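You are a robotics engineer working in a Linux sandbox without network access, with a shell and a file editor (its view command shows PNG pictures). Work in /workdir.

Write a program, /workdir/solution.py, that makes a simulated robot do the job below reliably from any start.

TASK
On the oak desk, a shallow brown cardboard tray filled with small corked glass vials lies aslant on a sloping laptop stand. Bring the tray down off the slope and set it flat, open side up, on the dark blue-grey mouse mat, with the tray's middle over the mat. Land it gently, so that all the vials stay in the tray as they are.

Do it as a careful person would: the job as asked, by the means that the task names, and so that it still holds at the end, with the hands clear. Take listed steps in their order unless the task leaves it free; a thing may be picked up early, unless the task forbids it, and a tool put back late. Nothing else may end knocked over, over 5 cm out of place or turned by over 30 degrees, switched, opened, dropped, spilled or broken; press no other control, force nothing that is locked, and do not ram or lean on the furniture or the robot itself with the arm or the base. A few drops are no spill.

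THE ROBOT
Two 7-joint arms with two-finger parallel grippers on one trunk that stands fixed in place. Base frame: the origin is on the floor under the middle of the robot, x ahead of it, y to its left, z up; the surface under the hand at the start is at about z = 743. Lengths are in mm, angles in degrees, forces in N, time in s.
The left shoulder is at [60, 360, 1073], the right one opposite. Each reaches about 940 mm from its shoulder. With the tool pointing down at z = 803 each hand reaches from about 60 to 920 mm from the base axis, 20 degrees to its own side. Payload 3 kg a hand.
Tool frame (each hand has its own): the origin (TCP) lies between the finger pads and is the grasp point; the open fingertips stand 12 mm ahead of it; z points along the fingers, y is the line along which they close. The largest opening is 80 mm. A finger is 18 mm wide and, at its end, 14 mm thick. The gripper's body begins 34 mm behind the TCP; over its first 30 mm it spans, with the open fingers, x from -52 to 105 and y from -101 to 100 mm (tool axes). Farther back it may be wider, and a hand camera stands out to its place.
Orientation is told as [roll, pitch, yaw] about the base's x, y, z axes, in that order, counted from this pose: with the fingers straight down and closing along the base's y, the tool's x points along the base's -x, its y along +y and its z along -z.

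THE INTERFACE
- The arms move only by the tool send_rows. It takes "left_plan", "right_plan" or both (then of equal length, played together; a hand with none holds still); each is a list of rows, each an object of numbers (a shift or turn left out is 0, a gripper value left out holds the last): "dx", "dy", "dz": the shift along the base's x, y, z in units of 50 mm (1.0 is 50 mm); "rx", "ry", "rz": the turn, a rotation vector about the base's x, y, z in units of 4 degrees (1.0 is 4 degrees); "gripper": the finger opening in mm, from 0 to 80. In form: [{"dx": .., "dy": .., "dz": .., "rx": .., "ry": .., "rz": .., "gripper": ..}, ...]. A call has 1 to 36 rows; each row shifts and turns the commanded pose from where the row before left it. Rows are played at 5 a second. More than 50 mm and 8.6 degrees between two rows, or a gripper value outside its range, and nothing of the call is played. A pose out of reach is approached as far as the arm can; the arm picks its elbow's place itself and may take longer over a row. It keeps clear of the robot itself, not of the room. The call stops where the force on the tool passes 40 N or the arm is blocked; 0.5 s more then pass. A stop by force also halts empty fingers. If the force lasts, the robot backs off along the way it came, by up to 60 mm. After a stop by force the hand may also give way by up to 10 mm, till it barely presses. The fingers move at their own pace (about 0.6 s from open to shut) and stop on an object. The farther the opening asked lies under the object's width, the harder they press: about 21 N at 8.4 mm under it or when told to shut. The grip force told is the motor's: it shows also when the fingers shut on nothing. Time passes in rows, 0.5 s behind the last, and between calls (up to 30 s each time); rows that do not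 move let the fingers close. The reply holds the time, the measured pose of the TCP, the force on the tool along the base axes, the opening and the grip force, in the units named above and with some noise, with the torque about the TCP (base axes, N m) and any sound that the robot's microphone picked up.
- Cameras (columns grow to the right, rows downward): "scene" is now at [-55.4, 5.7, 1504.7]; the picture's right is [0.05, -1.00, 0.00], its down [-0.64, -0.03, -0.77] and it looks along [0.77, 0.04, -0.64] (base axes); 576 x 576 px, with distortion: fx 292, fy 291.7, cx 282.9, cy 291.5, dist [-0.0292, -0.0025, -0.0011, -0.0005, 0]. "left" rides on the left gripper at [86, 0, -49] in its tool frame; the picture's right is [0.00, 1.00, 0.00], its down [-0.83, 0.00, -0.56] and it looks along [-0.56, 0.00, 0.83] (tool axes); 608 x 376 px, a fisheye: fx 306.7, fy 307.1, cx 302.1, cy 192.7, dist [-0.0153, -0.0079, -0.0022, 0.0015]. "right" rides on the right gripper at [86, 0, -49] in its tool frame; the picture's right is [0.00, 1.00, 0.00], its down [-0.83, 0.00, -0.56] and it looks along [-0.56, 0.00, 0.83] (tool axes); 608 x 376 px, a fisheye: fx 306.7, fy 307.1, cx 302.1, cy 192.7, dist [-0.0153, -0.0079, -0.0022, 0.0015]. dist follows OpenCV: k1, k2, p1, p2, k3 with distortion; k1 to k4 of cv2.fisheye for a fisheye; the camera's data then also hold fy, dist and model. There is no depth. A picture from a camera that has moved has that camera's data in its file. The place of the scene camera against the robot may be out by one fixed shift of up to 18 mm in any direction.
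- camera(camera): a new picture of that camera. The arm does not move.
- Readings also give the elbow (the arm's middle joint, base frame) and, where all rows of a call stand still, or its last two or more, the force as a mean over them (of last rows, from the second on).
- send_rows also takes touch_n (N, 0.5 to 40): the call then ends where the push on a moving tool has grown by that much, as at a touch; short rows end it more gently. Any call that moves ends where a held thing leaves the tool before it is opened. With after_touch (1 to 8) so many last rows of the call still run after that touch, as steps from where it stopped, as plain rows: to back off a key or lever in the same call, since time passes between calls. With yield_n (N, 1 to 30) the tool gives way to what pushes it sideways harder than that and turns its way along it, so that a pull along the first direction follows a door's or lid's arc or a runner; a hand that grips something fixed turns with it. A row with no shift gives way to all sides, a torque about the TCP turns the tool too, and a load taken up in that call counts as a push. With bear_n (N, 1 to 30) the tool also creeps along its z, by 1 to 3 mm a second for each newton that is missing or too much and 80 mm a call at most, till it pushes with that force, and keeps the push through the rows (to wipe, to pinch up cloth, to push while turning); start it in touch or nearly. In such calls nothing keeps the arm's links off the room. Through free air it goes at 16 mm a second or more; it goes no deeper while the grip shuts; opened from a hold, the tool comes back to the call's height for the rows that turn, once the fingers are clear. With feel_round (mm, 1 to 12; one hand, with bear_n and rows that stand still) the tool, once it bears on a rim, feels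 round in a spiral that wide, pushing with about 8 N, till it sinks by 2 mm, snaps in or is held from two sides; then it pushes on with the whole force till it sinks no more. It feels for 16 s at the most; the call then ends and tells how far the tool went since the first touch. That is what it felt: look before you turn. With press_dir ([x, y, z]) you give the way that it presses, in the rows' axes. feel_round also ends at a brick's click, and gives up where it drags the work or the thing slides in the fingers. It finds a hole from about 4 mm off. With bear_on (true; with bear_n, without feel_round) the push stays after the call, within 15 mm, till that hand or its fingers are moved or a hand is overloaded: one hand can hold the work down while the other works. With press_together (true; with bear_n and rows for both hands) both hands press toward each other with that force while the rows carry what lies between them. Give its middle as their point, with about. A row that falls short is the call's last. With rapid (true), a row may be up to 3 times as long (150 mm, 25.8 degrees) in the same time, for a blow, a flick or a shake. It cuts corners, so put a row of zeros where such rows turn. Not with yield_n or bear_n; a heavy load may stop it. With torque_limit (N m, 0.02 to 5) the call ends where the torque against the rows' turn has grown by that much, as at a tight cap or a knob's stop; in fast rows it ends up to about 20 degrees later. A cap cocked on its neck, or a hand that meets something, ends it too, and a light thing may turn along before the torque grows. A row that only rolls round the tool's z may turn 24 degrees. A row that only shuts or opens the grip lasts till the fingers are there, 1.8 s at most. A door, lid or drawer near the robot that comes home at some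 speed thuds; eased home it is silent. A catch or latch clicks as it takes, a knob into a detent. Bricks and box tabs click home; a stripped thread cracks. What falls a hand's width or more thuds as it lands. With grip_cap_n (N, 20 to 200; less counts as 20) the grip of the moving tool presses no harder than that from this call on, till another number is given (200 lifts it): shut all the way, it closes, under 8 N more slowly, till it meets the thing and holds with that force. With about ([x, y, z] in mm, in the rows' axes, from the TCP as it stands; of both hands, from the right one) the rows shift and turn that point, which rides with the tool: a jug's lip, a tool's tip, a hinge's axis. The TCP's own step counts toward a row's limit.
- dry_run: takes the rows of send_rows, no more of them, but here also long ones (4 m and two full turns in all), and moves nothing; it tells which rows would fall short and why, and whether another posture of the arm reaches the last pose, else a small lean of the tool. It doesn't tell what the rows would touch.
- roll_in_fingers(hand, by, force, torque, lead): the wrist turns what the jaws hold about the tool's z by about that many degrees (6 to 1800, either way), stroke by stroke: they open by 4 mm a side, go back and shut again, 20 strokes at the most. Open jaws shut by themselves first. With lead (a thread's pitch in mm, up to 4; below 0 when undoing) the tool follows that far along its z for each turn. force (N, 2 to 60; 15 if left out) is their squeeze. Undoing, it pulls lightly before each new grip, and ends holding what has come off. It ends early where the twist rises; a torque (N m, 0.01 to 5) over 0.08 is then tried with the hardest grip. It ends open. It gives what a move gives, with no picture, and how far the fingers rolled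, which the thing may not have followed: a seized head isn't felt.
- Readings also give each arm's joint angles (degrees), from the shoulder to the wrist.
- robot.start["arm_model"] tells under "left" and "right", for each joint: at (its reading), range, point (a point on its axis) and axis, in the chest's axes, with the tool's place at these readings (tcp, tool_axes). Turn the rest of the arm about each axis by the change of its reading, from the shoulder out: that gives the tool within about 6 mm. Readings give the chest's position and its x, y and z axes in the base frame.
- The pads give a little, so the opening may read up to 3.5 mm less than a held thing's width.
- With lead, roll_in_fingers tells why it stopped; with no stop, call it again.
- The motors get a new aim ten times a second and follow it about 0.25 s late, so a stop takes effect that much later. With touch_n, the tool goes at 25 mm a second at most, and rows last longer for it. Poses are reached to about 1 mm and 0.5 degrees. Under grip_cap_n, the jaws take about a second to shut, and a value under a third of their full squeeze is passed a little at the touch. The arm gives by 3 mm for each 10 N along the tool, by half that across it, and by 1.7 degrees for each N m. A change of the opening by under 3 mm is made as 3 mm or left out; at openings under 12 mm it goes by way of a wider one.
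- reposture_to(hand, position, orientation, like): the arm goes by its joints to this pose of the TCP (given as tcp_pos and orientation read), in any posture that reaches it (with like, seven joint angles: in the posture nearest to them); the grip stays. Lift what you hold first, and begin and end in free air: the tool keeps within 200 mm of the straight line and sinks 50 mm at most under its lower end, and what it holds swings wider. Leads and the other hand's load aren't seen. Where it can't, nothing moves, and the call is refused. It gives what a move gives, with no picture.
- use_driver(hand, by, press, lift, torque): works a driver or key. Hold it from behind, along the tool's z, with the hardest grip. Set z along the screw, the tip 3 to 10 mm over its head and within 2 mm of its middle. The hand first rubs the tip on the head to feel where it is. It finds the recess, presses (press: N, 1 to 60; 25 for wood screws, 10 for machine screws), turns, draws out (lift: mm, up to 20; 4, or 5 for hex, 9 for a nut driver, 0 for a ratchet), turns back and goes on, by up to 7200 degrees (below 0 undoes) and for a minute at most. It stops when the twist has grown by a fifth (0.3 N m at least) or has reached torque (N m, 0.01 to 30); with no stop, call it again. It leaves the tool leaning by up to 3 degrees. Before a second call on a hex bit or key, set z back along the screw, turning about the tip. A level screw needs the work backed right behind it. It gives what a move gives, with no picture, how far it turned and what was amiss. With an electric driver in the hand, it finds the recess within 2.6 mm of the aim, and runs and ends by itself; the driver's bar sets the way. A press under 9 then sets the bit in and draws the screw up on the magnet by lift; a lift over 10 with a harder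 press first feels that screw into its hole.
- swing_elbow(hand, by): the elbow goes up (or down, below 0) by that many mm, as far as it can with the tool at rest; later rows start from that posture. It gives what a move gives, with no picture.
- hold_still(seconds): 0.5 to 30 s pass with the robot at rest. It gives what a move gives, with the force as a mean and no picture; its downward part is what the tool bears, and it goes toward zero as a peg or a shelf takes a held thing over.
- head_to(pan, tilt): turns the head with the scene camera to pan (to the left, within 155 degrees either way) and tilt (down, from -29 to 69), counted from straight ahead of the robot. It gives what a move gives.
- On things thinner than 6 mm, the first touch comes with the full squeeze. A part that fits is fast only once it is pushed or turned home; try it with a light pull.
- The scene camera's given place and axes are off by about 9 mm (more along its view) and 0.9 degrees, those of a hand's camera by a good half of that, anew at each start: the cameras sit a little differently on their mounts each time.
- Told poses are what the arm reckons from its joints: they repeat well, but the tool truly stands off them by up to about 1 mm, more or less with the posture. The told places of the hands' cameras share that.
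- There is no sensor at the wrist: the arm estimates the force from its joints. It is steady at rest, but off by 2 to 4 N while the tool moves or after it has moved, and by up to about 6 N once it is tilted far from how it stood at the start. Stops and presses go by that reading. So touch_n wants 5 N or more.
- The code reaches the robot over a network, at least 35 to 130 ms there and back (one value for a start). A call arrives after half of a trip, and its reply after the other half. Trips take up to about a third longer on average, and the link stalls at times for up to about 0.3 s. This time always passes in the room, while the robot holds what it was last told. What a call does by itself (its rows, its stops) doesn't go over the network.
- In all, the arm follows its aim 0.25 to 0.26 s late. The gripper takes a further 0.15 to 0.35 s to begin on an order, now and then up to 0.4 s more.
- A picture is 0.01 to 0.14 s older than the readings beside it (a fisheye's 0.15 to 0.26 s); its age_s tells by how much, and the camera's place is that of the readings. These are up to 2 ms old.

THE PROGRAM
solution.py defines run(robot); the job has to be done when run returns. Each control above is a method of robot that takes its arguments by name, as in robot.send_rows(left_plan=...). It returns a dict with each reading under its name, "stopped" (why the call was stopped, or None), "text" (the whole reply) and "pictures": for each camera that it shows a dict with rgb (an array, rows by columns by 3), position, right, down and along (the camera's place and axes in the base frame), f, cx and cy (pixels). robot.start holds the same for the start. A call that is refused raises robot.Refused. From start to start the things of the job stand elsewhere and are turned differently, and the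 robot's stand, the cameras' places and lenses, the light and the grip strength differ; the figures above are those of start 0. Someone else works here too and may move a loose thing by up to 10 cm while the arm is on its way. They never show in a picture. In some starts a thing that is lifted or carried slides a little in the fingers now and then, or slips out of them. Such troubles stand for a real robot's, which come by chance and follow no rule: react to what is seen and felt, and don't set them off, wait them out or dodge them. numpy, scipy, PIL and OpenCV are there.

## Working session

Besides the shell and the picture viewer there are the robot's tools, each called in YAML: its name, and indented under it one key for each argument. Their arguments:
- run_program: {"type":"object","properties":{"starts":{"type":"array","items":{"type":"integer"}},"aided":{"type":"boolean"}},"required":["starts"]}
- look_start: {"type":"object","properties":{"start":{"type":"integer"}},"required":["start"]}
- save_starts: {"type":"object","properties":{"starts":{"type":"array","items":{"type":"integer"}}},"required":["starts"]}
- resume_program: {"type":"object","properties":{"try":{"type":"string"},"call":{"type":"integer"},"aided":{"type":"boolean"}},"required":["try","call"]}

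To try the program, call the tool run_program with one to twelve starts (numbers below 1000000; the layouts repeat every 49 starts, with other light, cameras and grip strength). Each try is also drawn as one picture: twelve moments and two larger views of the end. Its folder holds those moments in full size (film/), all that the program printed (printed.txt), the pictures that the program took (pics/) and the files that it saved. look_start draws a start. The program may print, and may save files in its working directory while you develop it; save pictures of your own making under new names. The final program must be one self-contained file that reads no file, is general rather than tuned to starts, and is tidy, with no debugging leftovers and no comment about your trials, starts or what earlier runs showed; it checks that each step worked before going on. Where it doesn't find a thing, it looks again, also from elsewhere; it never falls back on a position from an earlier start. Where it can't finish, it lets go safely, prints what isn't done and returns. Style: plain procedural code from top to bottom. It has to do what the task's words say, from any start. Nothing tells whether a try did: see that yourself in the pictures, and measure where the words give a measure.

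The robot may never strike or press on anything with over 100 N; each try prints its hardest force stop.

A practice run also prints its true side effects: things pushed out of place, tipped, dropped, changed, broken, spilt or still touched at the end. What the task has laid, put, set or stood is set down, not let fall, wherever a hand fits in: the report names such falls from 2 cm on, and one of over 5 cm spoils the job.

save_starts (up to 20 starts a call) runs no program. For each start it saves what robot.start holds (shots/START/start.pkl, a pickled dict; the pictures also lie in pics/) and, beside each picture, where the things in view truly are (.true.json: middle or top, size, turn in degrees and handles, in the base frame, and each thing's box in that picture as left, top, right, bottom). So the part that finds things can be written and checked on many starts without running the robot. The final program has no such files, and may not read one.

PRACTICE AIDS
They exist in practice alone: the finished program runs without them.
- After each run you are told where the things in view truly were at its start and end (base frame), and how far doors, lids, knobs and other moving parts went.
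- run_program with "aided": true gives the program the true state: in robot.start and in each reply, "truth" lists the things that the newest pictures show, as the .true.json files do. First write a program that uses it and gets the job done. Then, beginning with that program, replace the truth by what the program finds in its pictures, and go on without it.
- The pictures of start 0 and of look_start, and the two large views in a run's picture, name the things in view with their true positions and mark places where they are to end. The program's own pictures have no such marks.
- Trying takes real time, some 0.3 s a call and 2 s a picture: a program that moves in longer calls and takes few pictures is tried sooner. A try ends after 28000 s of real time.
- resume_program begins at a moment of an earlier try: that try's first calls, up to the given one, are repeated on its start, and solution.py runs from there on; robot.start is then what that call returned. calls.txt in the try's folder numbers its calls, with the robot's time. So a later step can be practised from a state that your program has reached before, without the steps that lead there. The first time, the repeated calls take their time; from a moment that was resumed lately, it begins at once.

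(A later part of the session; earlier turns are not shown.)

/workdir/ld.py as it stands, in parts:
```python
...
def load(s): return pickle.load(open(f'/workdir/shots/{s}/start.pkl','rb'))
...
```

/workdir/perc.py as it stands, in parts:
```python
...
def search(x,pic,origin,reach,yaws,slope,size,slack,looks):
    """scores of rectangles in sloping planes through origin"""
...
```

```bash
cd /workdir && sed -n 430,850p solution.py
```

```text
def track_mat(pics):
    """Follow the mat if another place explains its edges clearly better."""
    x, cov = world['x'], loosened(1, .2)
    wide = cov + np.diag(np.r_[np.zeros(9), 15, 15, 0, 3, np.zeros(21)] ** 2)
    fits = [fit(x, cov, pics)]
    fits += [fit(guess, wide, pics) for pic in pics for _, guess in mat_guesses(x, pic, x[9:12], 130)[:2]]
    found = [sum(side.sum() for sides in matches['mat'] for side in sides) for _, _, matches in fits]
    if max(found) > 1.2 * found[0] + 6:
        world.update(zip(('x', 'cov'), fits[np.argmax(found)]))


# ---------------------------------------------------------------- arm motion

def shoulder(robot, hand):
    return np.array(robot.start['chest position']) + robot.start['arm_model'][hand]['point'][1]


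def stretch(robot, hand, tcp, axes):
    """Distance from the shoulder to the wrist, which lies 207 mm behind the TCP and 88 mm to its side."""
    span = tcp - 207 * axes[:, 2] - shoulder(robot, hand)
    along = span @ axes[:, 2]
    return np.hypot(along, np.linalg.norm(span - along * axes[:, 2]) - 88)


def heading(robot, hand, tcp, axes):
    """The tool's yaw, unwound to the last joint's range, and how far that is from the range's middle."""
    span = tcp - shoulder(robot, hand)
    middle = np.degrees(np.arctan2(span[1], span[0])) + (-45 if hand == 'left' else 45)
    twist = (np.degrees(np.arctan2(-axes[0, 1], axes[1, 1])) - middle + 180) % 360 - 180
    return middle + twist, abs(twist)


def eased(count):
    return (1 - np.cos(np.linspace(0, np.pi, int(np.ceil(count)) + 1))) / 2


def play(robot, paths, opening=None, **options):
    """Send each hand along its list of poses, and check that it got there."""
    plans = {}
    for hand, path in paths.items():
        steps = [np.r_[(b[0] - a[0]) / 50, turn_between(a[1], b[1]) / 4] for a, b in zip(path, path[1:])]
        plans[hand] = [dict(zip(('dx', 'dy', 'dz', 'rx', 'ry', 'rz'), map(float, step)))
                       for step in steps + [np.zeros(6)] * 2]
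        if opening is not None:
            plans[hand][0]['gripper'] = opening
    for i in range(0, len(plans[hand]), 36):
        now.update(robot.send_rows(**{h + '_plan': rows[i:i + 36] for h, rows in plans.items()}, **options))
        if now['stopped']:
            raise Trouble('a move was stopped: %s' % now['stopped'])
    for hand, path in paths.items():
        tcp, axes = tool_pose(hand)
        if np.linalg.norm(tcp - path[-1][0]) > 8 or np.linalg.norm(turn_between(axes, path[-1][1])) > 4:
            raise Trouble('the %s hand fell short' % hand)


def move(robot, goals, pace=30, **options):
    """Move empty hands in straight lines, turning the way that the last joint allows."""
    legs, count = {}, 1
    for hand, (goal, goal_axes) in goals.items():
        tcp, axes = tool_pose(hand)
        spin = heading(robot, hand, goal, goal_axes)[0] - heading(robot, hand, tcp, axes)[0]
        lean = turn_between(turn(UP * spin) @ axes, goal_axes)
        legs[hand] = tcp, axes, goal - tcp, spin, lean
        count = max(count, np.linalg.norm(goal - tcp) / pace, (abs(spin) + np.linalg.norm(lean)) / 5.3)
    play(robot, {hand: [(tcp + shift * u, turn(lean * u) @ turn(UP * spin * u) @ axes) for u in eased(count)]
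                 for hand, (tcp, axes, shift, spin, lean) in legs.items()}, **options)


def park(robot, hands):
    move(robot, {hand: (PARK[hand], TOOL_DOWN) for hand in hands}, opening=80)


def view_pose(robot, hand, target, back):
    """A pose above the desk from which the hand's camera looks at target."""
    foot = shoulder(robot, hand) * [1, 1, 0]
    way = target * [1, 1, 0] - foot
    far = np.linalg.norm(way)
    way /= far
    eye = foot + way * np.clip(far - back, 330, 620) + UP * (NOMINAL[11] + 440)
    lean = np.degrees(np.arctan2((target - eye) @ way, eye[2] - target[2])) - 30
    axes = turn(np.cross(way, UP) * lean) @ turn(UP * np.degrees(np.arctan2(way[1], way[0]))) @ TOOL_DOWN
    return eye - axes @ HAND_CAMERA, axes


def has_wall(hand):
    return 2 < now[hand + '_opening'] < 7 and now[hand + '_grasp_force'] > FIRM


def carry(robot, shift, spin=np.zeros(3), pace=12, **options):
    """Shift the held tray, and turn it about its middle."""
    centre, axes = tray_pose(world['x'])
    count = np.clip(max(np.linalg.norm(shift) / pace, np.linalg.norm(spin) / 1.2), 2, 34)
    before = {hand: tool_pose(hand) for hand in holding}
    try:
        play(robot, {hand: [(centre + shift * u + turn(spin * u) @ (tcp - centre), turn(spin * u) @ tool)
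                            for u in eased(count)] for hand, (tcp, tool) in before.items()}, **options)
    finally:
        turned = turn(np.mean([turn_between(before[h][1], tool_pose(h)[1]) for h in before], 0))
        centre = np.mean([tool_pose(h)[0] + turned @ (centre - before[h][0]) for h in before], 0)
        world['carried'] += centre - world['x'][:3]
        world['x'][TRAY] = np.r_[centre, Rotation.from_matrix(turned @ axes).as_euler('xyz', degrees=True)]
    if not all(map(has_wall, holding)):
        raise Trouble('the tray slipped from a hand')


# ---------------------------------------------------------------- planning

def grip_pose(tray, grip):
    """Tool pose for a grip: the wall, the place along it, and the way along it that the camera stands."""
    (centre, axes), (wall, at, way), half = tray, grip, (world['x'][SIZE] - world['x'][WALL]) / 2
    if wall == 'side':
        spot, run = [half[0], at, -BITE], axes[:, 1] * way
    else:
        spot, run = [at, -half[1], -BITE], axes[:, 0] * way
    return centre + axes @ spot, np.column_stack([run, np.cross(run, axes[:, 2]), -axes[:, 2]])


def grips_for(robot, hand):
    """The grips for carrying, best first: near the ends of the walls there are no vials and the load is balanced."""
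    x = world['x']
    if hand == 'right':
        return [('side', at, 1) for at in np.arange(x[7] / 2 - 80, 25, -10)]
    twist = heading(robot, hand, *grip_pose((x[9:12], tray_pose(x)[1]), ('low', 0, 1)))
    start = heading(robot, hand, *grip_pose(tray_pose(x), ('low', 0, 1)))
    way = 1 if max(twist[1], start[1]) < 152 and abs(twist[0] - start[0]) < 90 else -1
    return [('low', at, way) for at in np.arange(80 - 30 * way - x[6] / 2, -15, 15)]


def grips_beside(grip, room):
    """The left hand's grips for sliding the tray along the stand, at least room away from the right hand's grip."""
    return [('side', grip[1] - far, -1) for far in range(room, 260, 10)]


def in_reach(robot, hand, tray, grips, spare=0):
    return [grip for grip in grips
            if NEAR_REACH < stretch(robot, hand, *grip_pose(tray, grip)) < FAR_REACH - spare]


def pull_for(robot, hand):
    """The shortest pull along the stand that gives this hand a good grip; the far edge stays on the stand."""
    centre, axes = tray_pose(world['x'])
    way = axes[:, 0] - axes[:, 1] * (.16 if hand == 'left' else 0)
    most = world['x'][6] / 2 + 80 - (centre - world['start'][:3]) @ axes[:, 0]
    for far in np.linspace(0, max(most, 0), 25):
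        if in_reach(robot, hand, (centre + way * far, axes), grips_for(robot, hand)[:2], spare=10):
            break
    return way * far


def landing(robot, wish):
    """Middle of the rim and spin of the tray for a landing on the mat near wish, in reach and clear of all else."""
    x = world['x']
    (centre, axes), size = tray_pose(x), x[SIZE]
    desk, clutter = turn(UP * world['start'][5]), world['clutter']
    stand = world['start'][:3] + rectangle(size - [50, 60, 0]) @ desk.T
    things = np.vstack([stand, clutter])
    held = [(hand, (tool_pose(hand)[0] - centre) @ axes, axes.T @ tool_pose(hand)[1]) for hand in holding]
    options = []
    for spin in range(-30, 31, 5):
        sloping, level = turn(UP * spin) @ axes, turn(UP * (x[5] + spin))
        for offset in np.indices((21, 21)).reshape(2, -1).T * 10 - 100:
            goal = x[9:12] + desk @ [*offset, size[2]]
            faults = [40 - depth_inside(goal, x[9:12], turn(UP * x[12]), x[MAT_SIZE]),
                      depth_inside(things, goal, level, size).max(initial=-99) + 18,
                      ROBOT_FRONT + 18 - (goal[0] - abs(level[0, :2]) @ size[:2] / 2)]
            for hand, spot, tool in held:
                camera = goal + level @ (spot + tool @ HAND_CAMERA)
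                faults.append(45 - np.linalg.norm((clutter - camera)[:, :2], axis=1).min(initial=99))
                for middle, lie in ((goal, level), (above(goal), sloping)):
                    far = stretch(robot, hand, middle + lie @ spot, lie @ tool)
                    twist = heading(robot, hand, middle + lie @ spot, lie @ tool)[1]
                    faults += [NEAR_REACH - far, far - FAR_REACH, 3 * (twist - 157)]
            options.append((np.hypot(*(goal - wish)[:2]) + 1.2 * abs(spin) + 8 * max(0, *faults), goal, spin))
    return min(options, key=lambda option: option[0])[1:]


def above(goal):
    """The point over goal in the plane of the tray's rim."""
    centre, axes = tray_pose(world['x'])
    return goal + UP * ((centre - goal) @ axes[:, 2]) / axes[2, 2]


# ---------------------------------------------------------------- steps of the job

def look(robot, back):
    """Find the mat and the tray in the scene picture, then look closer with each hand. Tells whether it worked.

    A tray that turns up away from where the hands looked needs another look, aimed there.
    The first good look also notes where the tray started, and so its stand, and what else is on the desk.
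    """
    scene = picture(robot, 'scene')
    if 'start' in world:
        x, colours = np.r_[NOMINAL[:9], world['x'][9:15], NOMINAL[15:]], world['colours']
        guesses = tray_guesses(x, scene, [ON_STAND, ON_DESK], *colours)[:4] + [world['x'].copy()]
    else:
        score, x = mat_guesses(NOMINAL, scene, np.array([600, 0, NOMINAL[11]]), 550)[0]
        if score < 4.5:
            return False
        colours = wood_and_grey(x, scene)
        guesses = tray_guesses(x, scene, [ON_STAND], *colours)
    if 'glimpse' in world:
        guesses.insert(0, np.r_[world.pop('glimpse'), x[6:]])
    pics, aim = [scene], guesses[0][:3]
    for hand in HANDS:
        move(robot, {hand: view_pose(robot, hand, aim, back)})
        pics.append(picture(robot, hand))
        park(robot, [hand])
        shift = camera_shift(pics[-1])
        for guess in guesses:
            guess[MOUNT[hand]] = np.r_[shift, 0, 0, 0]
    x, cov, matches = best_fit(guesses, pics)
    if np.linalg.norm(x[:3] - aim) > 80:
        world['glimpse'] = np.r_[x[:3], ON_STAND[0] * (x[3] > 5), 0, x[5]]
        return False
    if min(quality([sides]) for sides in matches['tray'][1:]) < MATCH:
        return False
    world.update(x=x, cov=cov, carried=np.zeros(3))
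    if 'start' not in world:
        world.update(start=x.copy(), colours=colours, clutter=clutter_behind_mat(x, scene))
    return True


def survey(robot):
    park(robot, HANDS)
    pan, tilt = robot.start['head pan, tilt']
    for left, down, back in GLANCES:
        now.update(robot.head_to(pan=pan + left, tilt=tilt + down))
        if look(robot, back):
            return
    raise Trouble('the tray and the mat were not both found')


def set_fingers(robot, hand, opening, force=20):
    now.update(robot.send_rows(**{hand + '_plan': [{'gripper': opening}]}, grip_cap_n=force))


def pinch(robot, hand):
    """Ease both fingers up to the wall, so as not to jolt the vials, then squeeze; start over if the jaws stall."""
    for attempt in range(7):
        set_fingers(robot, hand, 8.5)
        set_fingers(robot, hand, 4)
        if now[hand + '_opening'] < 4.5 or attempt >= 3:
            set_fingers(robot, hand, 0)
            set_fingers(robot, hand, 0, force=50)
            if now[hand + '_grasp_force'] > FIRM:
                break


def take(robot, hand, grips, doubt):
    """Pinch a wall with the first of these grips that is in reach, after a look from beside it and one from above."""
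    grips = sorted(grips, key=lambda g: sum(g[0] == m[0] and abs(g[1] - m[1]) < 15 for m in missed))
    pics, cov = [], world['cov']
    for height, aside, opening in ((140, 75, 80), (45, 0, GAP[grips[0][0]])):
        grips = in_reach(robot, hand, tray_pose(world['x']), grips)
        if not grips:
            raise Trouble('the tray is out of reach of the %s hand' % hand)
        tcp, axes = grip_pose(tray_pose(world['x']), grips[0])
        spots = [tcp + axes @ [0, y, -height] for y in (aside, -aside)]
        spot = min(spots, key=lambda spot: abs(stretch(robot, hand, spot, axes) - 400))
        move(robot, {hand: (spot, axes)}, opening=opening)
        pics.append(picture(robot, hand))
        world['cov'] = cov
        if not track(pics, 4 * doubt, .8 * doubt):
            raise Trouble('the tray is not where it was')
    missed.append(grips[0])
    move(robot, {hand: grip_pose(tray_pose(world['x']), grips[0])}, pace=6, touch_n=8)
    pinch(robot, hand)
    if not has_wall(hand):
        raise Trouble('the %s hand did not get the wall' % hand)
    holding[hand] = missed.pop()


def let_go(robot, hands):
    """Open just enough, draw the fingers straight up out of the tray, and start for home."""
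    now.update(robot.send_rows(**{hand + '_plan': [{'gripper': max(GAP['side'], min(now[hand + '_opening'], 80))}]
                                  for hand in hands}))
    centre, tray = tray_pose(world['x'])
    goals = {}
    for hand in hands:
        holding.pop(hand, None)
        tcp, axes = tool_pose(hand)
        goals[hand] = tcp - axes[:, 2] * np.clip(50 - (tcp - centre) @ tray[:, 2], 0, 70), axes
    move(robot, goals, pace=12)
    move(robot, {hand: (tcp + (PARK[hand] - tcp) / 4, axes) for hand, (tcp, axes) in goals.items()})


def pull(robot, other):
    """Draw the tray along the stand if the other hand needs that, rising slightly so as not to bear on the stand."""
    tray, shift = tray_pose(world['x']), pull_for(robot, other)
    if np.linalg.norm(shift) > 5 and not in_reach(robot, other, tray, grips_for(robot, other)[:4], spare=4):
        carry(robot, shift + tray[1][:, 2] * np.linalg.norm(shift) / 60, pace=5)


def take_with_both_hands(robot, doubt):
    if 'right' not in holding:
        grips = grips_for(robot, 'right')
        if not holding and not in_reach(robot, 'right', tray_pose(world['x']), grips, spare=4):
            take(robot, 'left', grips_beside(grips[0], room=185), 1)
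        if holding:
            pull(robot, 'right')
        take(robot, 'right', grips, doubt if holding else 1)
    if 'left' in holding and holding['left'][0] == 'side':
        let_go(robot, ['left'])
    if 'left' not in holding:
        pull(robot, 'left')
        take(robot, 'left', grips_for(robot, 'left'), doubt)


def feel_down(robot, most):
    """Lower each holding hand in small steps until the tray bears it; the wrists tilt along with the tray."""
    free = {hand: now[hand + '_ft_force'][2] for hand in holding}
    axes = tray_pose(world['x'])[1]
    apart = (tool_pose('right')[0] - tool_pose('left')[0]) @ axes[:, 1]
    for _ in range(int(most / 1.5)):
        borne = {hand: now[hand + '_ft_force'][2] - free[hand] for hand in holding}
        if min(borne.values()) >= 6:
            return
        drops = {hand: 1.5 * (force < 6) - .7 * (force > 10) for hand, force in borne.items()}
        tilt = np.degrees((drops['left'] - drops['right']) / apart) if len(drops) == 2 else 0
        poses = {hand: tool_pose(hand) for hand in holding}
        play(robot, {hand: [(tcp, tool), (tcp - UP * drops[hand], turn(axes[:, 0] * tilt) @ tool)]
                     for hand, (tcp, tool) in poses.items()})
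    raise Trouble('the tray did not touch down')


def bring_to_mat(robot, stuck):
    """Lift the tray, carry it over the mat and land it low edge first, so that it never tips the other way.

    It goes for the mat's middle or, if the arms got stuck on their way there, for the nearest place on the mat.
    """
    track_mat([picture(robot, 'scene'), picture(robot, 'right')])
    carry(robot, UP * 28)
    for _ in range(3):
        mat = world['x'][9:12].copy()
        goal, spin = landing(robot, world['x'][:3] if stuck else mat)
        carry(robot, above(goal) - world['x'][:3], UP * spin)
        pics = [picture(robot, camera) for camera in ('scene', 'right', 'left')]
        track(pics[1:], 4, 1.5)
        track_mat(pics[:2])
        if np.linalg.norm(world['x'][9:12] - mat) < 15:
            break
    centre, axes = tray_pose(world['x'])
    slope, _, yaw = world['x'][3:6]
    carry(robot, goal + UP * 18 - centre, turn_between(axes, euler([np.clip(slope, 0, 2.5), 0, yaw])), pace=7)
    feel_down(robot, 50)
    world['x'][2:5] = goal[2], 0, 0
    let_go(robot, HANDS)
    pics = [picture(robot, hand) for hand in HANDS]
    park(robot, HANDS)
    if not track(pics, 4, 1.5):
        raise Trouble('the tray is not where it was set down')
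    track_mat([picture(robot, 'scene'), pics[1]])


def is_on_mat():
    x = world['x']
    return (np.hypot(*x[3:5]) < 3 and abs(x[2] - x[8] - x[11]) < 12
            and depth_inside(x[:3], x[9:12], turn(UP * x[12]), x[MAT_SIZE]) > 15)


def back_off(robot):
    """Lift every hand clear that is down at the tray without holding it."""
    idle = [hand for hand in HANDS if not (hand in holding and has_wall(hand))]
    low = [hand for hand in idle if hand in holding or tool_pose(hand)[0][2] < world['x'][2] + 100]
    if low:
        let_go(robot, low)


def push_back(robot):
    """Slide the tray back onto its stand. The hand holds its edge low, so that the far edge clears the far rail."""
    stand = tray_pose(world['start'])[1]
    home = world['x'][:3] - world['carried'], stand
    if 'right' in holding and not in_reach(robot, 'right', home, [holding['right']]):
        take(robot, 'left', grips_beside(holding['right'], room=225), 2)
        let_go(robot, ['right'])
    out, _, high = world['carried'] @ stand
    carry(robot, -stand[:, 2] * (high + 3 + out / 35))
    carry(robot, -stand[:, 2] * 3 - world['carried'], pace=5)
    carry(robot, -world['carried'])


def put_down(robot, here):
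    """Push the tray back if its far edge still lies on the stand, else lower it where it is; then let go."""
    if not here and len(holding) == 1 and abs(world['carried'] @ tray_pose(world['start'])[1][:, 2]) < 12:
        push_back(robot)
    else:
        feel_down(robot, 220)
    let_go(robot, list(holding))


def run(robot):
    now.update(robot.start)
    failures = 0
    for attempt in range(ATTEMPTS + 2):
        giving_up = attempt >= ATTEMPTS
        try:
            if 'x' in world:
                back_off(robot)
            if holding and (failures > 2 or giving_up):
                put_down(robot, here=attempt > ATTEMPTS)
            if giving_up:
                break
            if not holding:
                failures = 0
                survey(robot)
            if holding or not is_on_mat():
                stuck = len(holding) == 2
                take_with_both_hands(robot, doubt=2 + 2 * failures)
                bring_to_mat(robot, stuck)
            if is_on_mat():
                print('The tray lies flat on the mouse mat.')
                return
        except (Trouble, robot.Refused) as trouble:
            print('Trouble:', trouble)
            failures += 1
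    print('Not done: the tray is not flat on the mouse mat.')
```

```bash
cd /workdir && python3 -c "
from PIL import Image
import json
d='runs/055_start93147/pics/'
n=['037_left','039_left','047_left','049_left']
ims=[Image.open(d+k+'.png').convert('RGB') for k in n]
w,h=ims[0].size
o=Image.new('RGB',(2*w,2*h))
for i,im in enumerate(ims): o.paste(im,((i%2)*w,(i//2)*h))
o=o.resize((int(2.6*w),int(2.6*h)),Image.LANCZOS)
o.save('/tmp/v93147.png')
for k in n:
    j=json.load(open(d+k+'.json')); print(k,j.get('position'),j.get('along'))
"
```

```text
037_left [670.9, 98.5, 993.5] [0.5643, -0.0847, -0.8213]
039_left [678.2, 9.8, 912.9] [0.5656, -0.0822, -0.8205]
047_left [639.5, 95.7, 993.5] [0.5656, -0.0819, -0.8206]
049_left [648.2, 5.4, 911.3] [0.5686, -0.0767, -0.8191]
```

View /tmp/v93147.png

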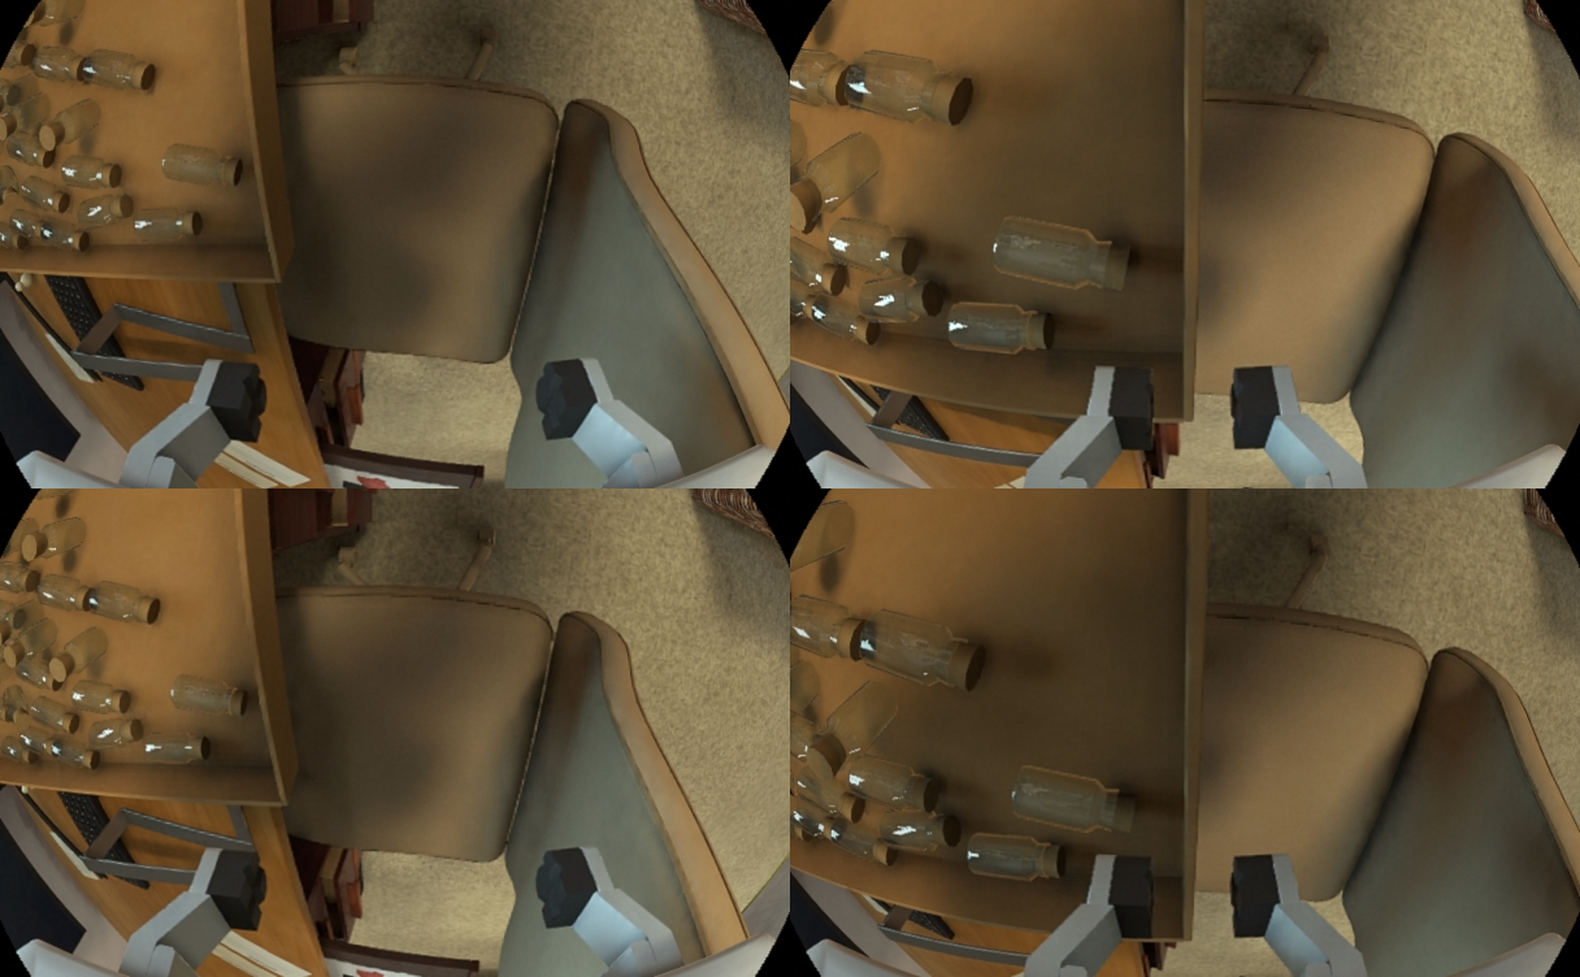

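run_program:
  starts: [304375,844620,34156,580768,803071,641795,83743,64661,544428,159303]

```text
start 304375: the program ran to its end; ended at 117 s after 61 calls; force stops 0; side effects: none; picture: runs/056_start304375/film.png
truly, at the start (base frame, mm): cardboard tray middle [955.0, -239.0, 848.0], turned -173.0 degrees; mouse mat middle [587.0, -338.0, 740.0], turned 38.0 degrees; desk lamp shade middle [587.0, -698.0, 1053.0], turned to -0.0 degrees (shut -10.0, open 45.0); desk lamp upper arm middle [492.0, -729.0, 1108.0], turned to -0.0 degrees (shut -30.0, open 40.0); desk lamp lower arm middle [494.0, -729.0, 923.0], turned to -0.0 degrees (shut -30.0, open 20.0); desk lamp switch middle [517.0, -669.0, 776.0], turned to -0.0 degrees (shut 0.0, open 50.0); corked vial middle [858.0, -140.0, 824.0], turned -174.0 degrees; desk lamp middle [524.0, -725.0, 763.0], turned -173.0 degrees; corked vial middle [899.0, -126.0, 822.0], turned -173.0 degrees; inkjet printer power button middle [297.0, -767.0, 803.0], slid to -0.0 (shut 0.0, open 3.0); corked vial middle [900.0, -192.0, 834.0], turned 161.0 degrees; corked vial middle [837.0, -283.0, 849.0], turned -149.0 degrees; corked vial middle [933.0, -124.0, 823.0], turned -167.0 degrees; corked vial middle [871.0, -276.0, 862.0], turned -173.0 degrees; inkjet printer print button middle [303.0, -817.0, 803.0], slid to -0.0 (shut 0.0, open 3.0); corked vial middle [941.0, -184.0, 834.0], turned 161.0 degrees
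truly, at the end (base frame, mm): cardboard tray middle [587.0, -340.0, 761.0], turned -173.0 degrees; mouse mat middle [587.0, -338.0, 740.0], turned 38.0 degrees; desk lamp upper arm middle [492.0, -729.0, 1108.0], turned to -0.0 degrees (shut -30.0, open 40.0); desk lamp shade middle [587.0, -698.0, 1053.0], turned to -0.0 degrees (shut -10.0, open 45.0)
truly, parts that move: desk lamp shade turns from -10 (shut) to 45 (open) degrees: -0 at the start, -0 to -0 on the way, -0 at the end; desk lamp upper arm turns from -30 (shut) to 40 (open) degrees: -0 at the start, -0 to -0 on the way, -0 at the end; desk lamp lower arm turns from -30 (shut) to 20 (open) degrees: -0 at the start, -0 to -0 on the way, -0 at the end; desk lamp switch turns from 0 (shut) to 50 (open) degrees: -0 at the start, -0 to -0 on the way, -0 at the end; inkjet printer power button slides from 0 (shut) to 3 (open) mm: -0 at the start, -0 to -0 on the way, -0 at the end; inkjet printer print button slides from 0 (shut) to 3 (open) mm: -0 at the start, -0 to -0 on the way, -0 at the end
The tray lies flat on the mouse mat.

start 844620: the program ran to its end; ended at 115 s after 61 calls; force stops 0; side effects: none; picture: runs/056_start844620/film.png
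truly, at the start (base frame, mm): cardboard tray middle [942.0, -251.0, 856.0], turned -174.0 degrees; mouse mat middle [520.0, -303.0, 747.0], turned -11.0 degrees; desk lamp shade middle [568.0, -705.0, 1059.0], turned to -0.0 degrees (shut -10.0, open 45.0); desk lamp upper arm middle [473.0, -735.0, 1115.0], turned to -0.0 degrees (shut -30.0, open 40.0); desk lamp lower arm middle [475.0, -735.0, 930.0], turned to -0.0 degrees (shut -30.0, open 20.0); desk lamp switch middle [499.0, -676.0, 783.0], turned to -0.0 degrees (shut 0.0, open 50.0); wide monitor power button middle [685.0, -672.0, 861.0], slid to -0.0 (shut 0.0, open 3.0); desk lamp middle [505.0, -732.0, 770.0], turned -174.0 degrees; corked vial middle [805.0, -305.0, 858.0], turned -141.0 degrees; inkjet printer power button middle [278.0, -771.0, 810.0], slid to -0.0 (shut 0.0, open 3.0)
truly, at the end (base frame, mm): cardboard tray middle [521.0, -304.0, 768.0], turned -164.0 degrees; desk lamp upper arm middle [473.0, -735.0, 1115.0], turned to -0.0 degrees (shut -30.0, open 40.0); desk lamp shade middle [568.0, -705.0, 1059.0], turned to -0.0 degrees (shut -10.0, open 45.0)
truly, parts that move: desk lamp shade turns from -10 (shut) to 45 (open) degrees: -0 at the start, -0 to -0 on the way, -0 at the end; desk lamp upper arm turns from -30 (shut) to 40 (open) degrees: -0 at the start, -0 to -0 on the way, -0 at the end; desk lamp lower arm turns from -30 (shut) to 20 (open) degrees: -0 at the start, -0 to -0 on the way, -0 at the end; desk lamp switch turns from 0 (shut) to 50 (open) degrees: -0 at the start, -0 to -0 on the way, -0 at the end; wide monitor power button slides from 0 (shut) to 3 (open) mm: -0 at the start, -0 to -0 on the way, -0 at the end; inkjet printer power button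 slides from 0 (shut) to 3 (open) mm: -0 at the start, -0 to -0 on the way, -0 at the end
The tray lies flat on the mouse mat.

start 34156: the program ran to its end; ended at 159 s after 83 calls; force stops 0; side effects: none; picture: runs/056_start34156/film.png
truly, at the start (base frame, mm): cardboard tray middle [888.0, 381.0, 861.0], turned -136.0 degrees; mouse mat middle [621.0, 179.0, 752.0], turned -146.0 degrees; corked vial middle [764.0, 368.0, 853.0], turned -136.0 degrees; desk lamp upper arm middle [814.0, -289.0, 1120.0], turned to -0.0 degrees (shut -30.0, open 40.0); desk lamp lower arm middle [816.0, -288.0, 935.0], turned to -0.0 degrees (shut -30.0, open 20.0); desk lamp shade middle [871.0, -207.0, 1064.0], turned to -0.0 degrees (shut -10.0, open 45.0); corked vial middle [788.0, 315.0, 863.0], turned -136.0 degrees; desk lamp switch middle [798.0, -226.0, 788.0], turned to -0.0 degrees (shut 0.0, open 50.0); corked vial middle [797.0, 401.0, 853.0], turned -136.0 degrees
truly, at the end (base frame, mm): cardboard tray middle [609.0, 165.0, 774.0], turned -136.0 degrees
truly, parts that move: desk lamp upper arm turns from -30 (shut) to 40 (open) degrees: -0 at the start, -0 to -0 on the way, -0 at the end; desk lamp lower arm turns from -30 (shut) to 20 (open) degrees: -0 at the start, -0 to -0 on the way, -0 at the end; desk lamp shade turns from -10 (shut) to 45 (open) degrees: -0 at the start, -0 to -0 on the way, -0 at the end; desk lamp switch turns from 0 (shut) to 50 (open) degrees: -0 at the start, -0 to -0 on the way, -0 at the end
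The tray lies flat on the mouse mat.

start 580768: the program ran to its end; ended at 122 s after 66 calls; force stops 0; side effects: none; picture: runs/056_start580768/film.png
truly, at the start (base frame, mm): cardboard tray middle [968.0, -298.0, 866.0], turned -176.0 degrees; mouse mat middle [555.0, -346.0, 756.0], turned 6.0 degrees; desk lamp upper arm middle [483.0, -767.0, 1124.0], turned to -0.0 degrees (shut -30.0, open 40.0); desk lamp shade middle [580.0, -740.0, 1069.0], turned to -0.0 degrees (shut -10.0, open 45.0); desk lamp lower arm middle [486.0, -767.0, 939.0], turned to -0.0 degrees (shut -30.0, open 20.0); desk lamp switch middle [512.0, -709.0, 792.0], turned to -0.0 degrees (shut 0.0, open 50.0); wide monitor power button middle [697.0, -710.0, 870.0], slid to -0.0 (shut 0.0, open 3.0); desk lamp middle [516.0, -765.0, 779.0], turned -176.0 degrees; inkjet printer power button middle [288.0, -797.0, 819.0], slid to -0.0 (shut 0.0, open 3.0); inkjet printer print button middle [291.0, -846.0, 819.0], slid to -0.0 (shut 0.0, open 3.0)
truly, at the end (base frame, mm): cardboard tray middle [553.0, -348.0, 778.0], turned -176.0 degrees; desk lamp upper arm middle [483.0, -767.0, 1124.0], turned to -0.0 degrees (shut -30.0, open 40.0)
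truly, parts that move: desk lamp upper arm turns from -30 (shut) to 40 (open) degrees: -0 at the start, -0 to -0 on the way, -0 at the end; desk lamp shade turns from -10 (shut) to 45 (open) degrees: -0 at the start, -0 to -0 on the way, -0 at the end; desk lamp lower arm turns from -30 (shut) to 20 (open) degrees: -0 at the start, -0 to -0 on the way, -0 at the end; desk lamp switch turns from 0 (shut) to 50 (open) degrees: -0 at the start, -0 to -0 on the way, -0 at the end; wide monitor power button slides from 0 (shut) to 3 (open) mm: -0 at the start, -0 to -0 on the way, -0 at the end; inkjet printer power button slides from 0 (shut) to 3 (open) mm: -0 at the start, -0 to -0 on the way, -0 at the end; inkjet printer print button slides from 0 (shut) to 3 (open) mm: -0 at the start, -0 to -0 on the way, -0 at the end
The tray lies flat on the mouse mat.

start 803071: the program ran to its end; ended at 140 s after 73 calls; force stops 0; side effects: none; picture: runs/056_start803071/film.png
truly, at the start (base frame, mm): cardboard tray middle [728.0, 169.0, 852.0], turned -94.0 degrees; mouse mat middle [753.0, -184.0, 744.0], turned 4.0 degrees; corked vial middle [655.0, 259.0, 844.0], turned -93.0 degrees; corked vial middle [651.0, 215.0, 844.0], turned -93.0 degrees; corked vial middle [658.0, 303.0, 844.0], turned -93.0 degrees; corked vial middle [648.0, 170.0, 844.0], turned -93.0 degrees; corked vial middle [645.0, 126.0, 844.0], turned -93.0 degrees; corked vial middle [711.0, 237.0, 854.0], turned -94.0 degrees; corked vial middle [707.0, 193.0, 854.0], turned -94.0 degrees; corked vial middle [714.0, 281.0, 854.0], turned -94.0 degrees; corked vial middle [704.0, 148.0, 854.0], turned -94.0 degrees; corked vial middle [642.0, 81.0, 844.0],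 turned -93.0 degrees; corked vial middle [701.0, 104.0, 854.0], turned -94.0 degrees; corked vial middle [765.0, 251.0, 864.0], turned -94.0 degrees; corked vial middle [761.0, 206.0, 864.0], turned -94.0 degrees; corked vial middle [768.0, 295.0, 864.0], turned -94.0 degrees
truly, at the end (base frame, mm): cardboard tray middle [754.0, -182.0, 764.0], turned -94.0 degrees
The tray lies flat on the mouse mat.

start 641795: the program ran to its end; ended at 178 s after 91 calls; force stops 0; side effects: none; picture: runs/056_start641795/film.png
truly, at the start (base frame, mm): cardboard tray middle [861.0, 348.0, 857.0], turned -135.0 degrees; mouse mat middle [665.0, 54.0, 748.0], turned -108.0 degrees; desk lamp shade middle [855.0, -240.0, 1061.0], turned to -0.0 degrees (shut -10.0, open 45.0); desk lamp upper arm middle [800.0, -324.0, 1116.0], turned to -0.0 degrees (shut -30.0, open 40.0); desk lamp lower arm middle [801.0, -322.0, 931.0], turned to -0.0 degrees (shut -30.0, open 20.0); desk lamp switch middle [783.0, -261.0, 784.0], turned to -0.0 degrees (shut 0.0, open 50.0); corked vial middle [735.0, 329.0, 850.0], turned -135.0 degrees; corked vial middle [760.0, 277.0, 860.0], turned -135.0 degrees; corked vial middle [770.0, 363.0, 850.0], turned -135.0 degrees; desk lamp middle [823.0, -301.0, 771.0], turned -135.0 degrees; corked vial middle [794.0, 311.0, 860.0], turned -135.0 degrees; corked vial middle [809.0, 255.0, 869.0], turned -135.0 degrees; corked vial middle [826.0, 209.0, 877.0], turned -134.0 degrees; inkjet printer power button middle [670.0, -474.0, 811.0], slid to -0.0 (shut 0.0, open 3.0); corked vial middle [804.0, 397.0, 850.0], turned -136.0 degrees; corked vial middle [828.0, 345.0, 860.0], turned -135.0 degrees
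truly, at the end (base frame, mm): cardboard tray middle [653.0, 53.0, 770.0], turned -134.0 degrees
truly, parts that move: desk lamp shade turns from -10 (shut) to 45 (open) degrees: -0 at the start, -0 to -0 on the way, -0 at the end; desk lamp upper arm turns from -30 (shut) to 40 (open) degrees: -0 at the start, -0 to -0 on the way, -0 at the end; desk lamp lower arm turns from -30 (shut) to 20 (open) degrees: -0 at the start, -0 to -0 on the way, -0 at the end; desk lamp switch turns from 0 (shut) to 50 (open) degrees: -0 at the start, -0 to -0 on the way, -0 at the end; inkjet printer power button slides from 0 (shut) to 3 (open) mm: -0 at the start, -0 to -0 on the way, -0 at the end
The tray lies flat on the mouse mat.

start 83743: the program ran to its end; ended at 114 s after 57 calls; force stops 0; side effects: none; picture: runs/056_start83743/film.png
truly, at the start (base frame, mm): cardboard tray middle [716.0, 286.0, 850.0], turned -129.0 degrees; mouse mat middle [481.0, 4.0, 741.0], turned -66.0 degrees; corked vial middle [595.0, 256.0, 844.0], turned -130.0 degrees; corked vial middle [628.0, 291.0, 845.0], turned -129.0 degrees; corked vial middle [666.0, 156.0, 852.0], turned -105.0 degrees; corked vial middle [658.0, 328.0, 845.0], turned -129.0 degrees; corked vial middle [624.0, 207.0, 854.0], turned -129.0 degrees; corked vial middle [666.0, 302.0, 849.0], turned -148.0 degrees; corked vial middle [654.0, 244.0, 854.0], turned -129.0 degrees; corked vial middle [660.0, 393.0, 824.0], turned -136.0 degrees; corked vial middle [674.0, 190.0, 863.0], turned -129.0 degrees; corked vial middle [727.0, 152.0, 861.0], turned -131.0 degrees; corked vial middle [687.0, 256.0, 844.0], turned -158.0 degrees; corked vial middle [668.0, 449.0, 819.0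], turned -139.0 degrees; corked vial middle [698.0, 354.0, 834.0], turned -159.0 degrees; corked vial middle [699.0, 203.0, 851.0], turned -125.0 degrees
truly, at the end (base frame, mm): cardboard tray middle [483.0, 3.0, 763.0], turned -129.0 degrees; mouse mat middle [481.0, 5.0, 741.0], turned -66.0 degrees; desk lamp upper arm middle [724.0, -388.0, 1109.0], turned to -0.0 degrees (shut -30.0, open 40.0)
truly, parts that move: desk lamp upper arm turns from -30 (shut) to 40 (open) degrees: -0 at the start, -0 to -0 on the way, -0 at the end
The tray lies flat on the mouse mat.

start 64661: the program ran to its end; ended at 112 s after 60 calls; force stops 0; side effects: none; picture: runs/056_start64661/film.png
truly, at the start (base frame, mm): cardboard tray middle [752.0, 221.0, 856.0], turned -136.0 degrees; mouse mat middle [447.0, -52.0, 746.0], turned -10.0 degrees; corked vial middle [615.0, 257.0, 828.0], turned -157.0 degrees; corked vial middle [698.0, 271.0, 848.0], turned -139.0 degrees; corked vial middle [712.0, 323.0, 831.0], turned -141.0 degrees; corked vial middle [669.0, 240.0, 848.0], turned -140.0 degrees; corked vial middle [743.0, 352.0, 831.0], turned -141.0 degrees; corked vial middle [770.0, 384.0, 830.0], turned -141.0 degrees; corked vial middle [749.0, 256.0, 856.0], turned -144.0 degrees; corked vial middle [722.0, 220.0, 857.0], turned -136.0 degrees; corked vial middle [648.0, 192.0, 840.0], turned -159.0 degrees; corked vial middle [692.0, 191.0, 858.0], turned -136.0 degrees; corked vial middle [781.0, 281.0, 857.0], turned -139.0 degrees; desk lamp shade middle [733.0, -367.0, 1059.0], turned to -0.0 degrees (shut -10.0, open 45.0); corked vial middle [812.0, 310.0, 857.0], turned -137.0 degrees; corked vial middle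 [767.0, 198.0, 866.0], turned -136.0 degrees
truly, at the end (base frame, mm): cardboard tray middle [448.0, -54.0, 769.0], turned -137.0 degrees; mouse mat middle [448.0, -52.0, 746.0], turned -9.0 degrees; desk lamp upper arm middle [675.0, -449.0, 1115.0], turned to -0.0 degrees (shut -30.0, open 40.0)
truly, parts that move: desk lamp shade turns from -10 (shut) to 45 (open) degrees: -0 at the start, -0 to -0 on the way, -0 at the end; desk lamp upper arm turns from -30 (shut) to 40 (open) degrees: -0 at the start, -0 to -0 on the way, -0 at the end
The tray lies flat on the mouse mat.

start 544428: the program ran to its end; ended at 141 s after 72 calls; force stops 0; side effects: none; picture: runs/056_start544428/film.png
truly, at the start (base frame, mm): cardboard tray middle [896.0, 247.0, 861.0], turned -141.0 degrees; mouse mat middle [614.0, -28.0, 751.0], turned 151.0 degrees; corked vial middle [754.0, 266.0, 836.0], turned -145.0 degrees; corked vial middle [809.0, 270.0, 854.0], turned -144.0 degrees; corked vial middle [788.0, 186.0, 863.0], turned -141.0 degrees; corked vial middle [833.0, 324.0, 837.0], turned -145.0 degrees; corked vial middle [826.0, 217.0, 863.0], turned -141.0 degrees; corked vial middle [864.0, 247.0, 863.0], turned -141.0 degrees; corked vial middle [869.0, 357.0, 836.0], turned -145.0 degrees; corked vial middle [833.0, 162.0, 872.0], turned -141.0 degrees; desk lamp upper arm middle [764.0, -414.0, 1120.0], turned to -0.0 degrees (shut -30.0, open 40.0); desk lamp shade middle [828.0, -337.0, 1064.0], turned to -0.0 degrees (shut -10.0, open 45.0); corked vial middle [871.0, 192.0, 872.0], turned -141.0 degrees; corked vial middle [902.0, 278.0, 863.0], turned -141.0 degrees; corked vial middle [905.0, 389.0, 836.0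], turned -145.0 degrees; corked vial middle [845.0, 115.0, 880.0], turned -141.0 degrees
truly, at the end (base frame, mm): cardboard tray middle [613.0, -29.0, 774.0], turned -140.0 degrees
truly, parts that move: desk lamp upper arm turns from -30 (shut) to 40 (open) degrees: -0 at the start, -0 to -0 on the way, -0 at the end; desk lamp shade turns from -10 (shut) to 45 (open) degrees: -0 at the start, -0 to -0 on the way, -0 at the end; desk lamp switch turns from 0 (shut) to 50 (open) degrees: -0 at the start, -0 to -0 on the way, -0 at the end
The tray lies flat on the mouse mat.

start 159303: the program ran to its end; ended at 140 s after 74 calls; force stops 0; side effects: none; picture: runs/056_start159303/film.png
truly, at the start (base frame, mm): cardboard tray middle [814.0, 194.0, 858.0], turned -141.0 degrees; mouse mat middle [499.0, -35.0, 749.0], turned 171.0 degrees; corked vial middle [703.0, 191.0, 852.0], turned -140.0 degrees; corked vial middle [724.0, 237.0, 848.0], turned -136.0 degrees; corked vial middle [720.0, 144.0, 861.0], turned -140.0 degrees; corked vial middle [742.0, 203.0, 844.0], turned -162.0 degrees; corked vial middle [767.0, 244.0, 852.0], turned -140.0 degrees; corked vial middle [785.0, 196.0, 861.0], turned -141.0 degrees; corked vial middle [800.0, 270.0, 852.0], turned -140.0 degrees; corked vial middle [763.0, 117.0, 869.0], turned -141.0 degrees; corked vial middle [817.0, 223.0, 861.0], turned -141.0 degrees; desk lamp shade middle [751.0, -391.0, 1062.0], turned to -0.0 degrees (shut -10.0, open 45.0); corked vial middle [795.0, 144.0, 869.0], turned -141.0 degrees; corked vial middle [832.0, 297.0, 852.0], turned -141.0 degrees; corked vial middle [798.0, 118.0, 873.0], turned -147.0 degrees; corked vial middle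 [774.0, 76.0, 876.0], turned -135.0 degrees
truly, at the end (base frame, mm): cardboard tray middle [499.0, -36.0, 771.0], turned -140.0 degrees; mouse mat middle [499.0, -35.0, 749.0], turned 170.0 degrees; desk lamp upper arm middle [688.0, -469.0, 1118.0], turned to -0.0 degrees (shut -30.0, open 40.0)
truly, parts that move: desk lamp shade turns from -10 (shut) to 45 (open) degrees: -0 at the start, -0 to -0 on the way, -0 at the end; desk lamp upper arm turns from -30 (shut) to 40 (open) degrees: -0 at the start, -0 to -0 on the way, -0 at the end
The tray lies flat on the mouse mat.
```

```bash
cd /workdir && python3 -c "
from PIL import Image, ImageDraw
S=[304375, 844620, 34156, 580768, 803071, 641795, 83743, 64661, 544428, 159303]
o=Image.new('RGB',(640*3,400*4))
fs=[('056',s) for s in S]+[('055',250609),('055',760838)]
for i,(r,s) in enumerate(fs):
    im=Image.open(f'runs/{r}_start{s}/film.png').convert('RGB').crop((640,600,1280,1000))
    ImageDraw.Draw(im).text((4,4),f'{s} L{s%49}',fill=(255,255,255))
    o.paste(im,((i%3)*640,(i//3)*400))
o.save('/tmp/ends.png')
"; ls runs/056_start844620/pics | grep png | tr '\n' ' '; echo; grep -l -E "Trouble|Not done" runs/05[2-6]_*/printed.txt; for d in runs/05[2-6]_*; do cmp -s $d/solution.py solution.py || echo differs $d; done; ls -d runs/05[2-6]_* | wc -l; python3 -c "
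import glob,re
print([d for d in sorted(glob.glob('runs/*_start*')) if int(re.search(r'start(\d+)',d).group(1))%49==7])"
```

```text
000_left.png 000_right.png 000_scene.png 004_scene.png 007_left.png 011_right.png 015_right.png 017_right.png 028_left.png 030_left.png 037_scene.png 038_right.png 042_scene.png 043_right.png 044_left.png 072_left.png 073_right.png 076_scene.png 
runs/055_start93147/printed.txt
49
['runs/014_start203', 'runs/015_start203', 'runs/016_start203', 'runs/018_start203', 'runs/018_start252', 'runs/019_start203', 'runs/019_start252', 'runs/020_start252', 'runs/021_start203', 'runs/021_start252', 'runs/021_start301', 'runs/022_start203', 'runs/022_start252', 'runs/022_start301', 'runs/027_start497', 'runs/032_start497', 'runs/032_start546', 'runs/033_start497', 'runs/034_start546', 'runs/035_start497', 'runs/036_start497', 'runs/039_start987', 'runs/040_start987', 'runs/047_start987', 'runs/048_start987', 'runs/051_start987', 'runs/056_start844620']
```

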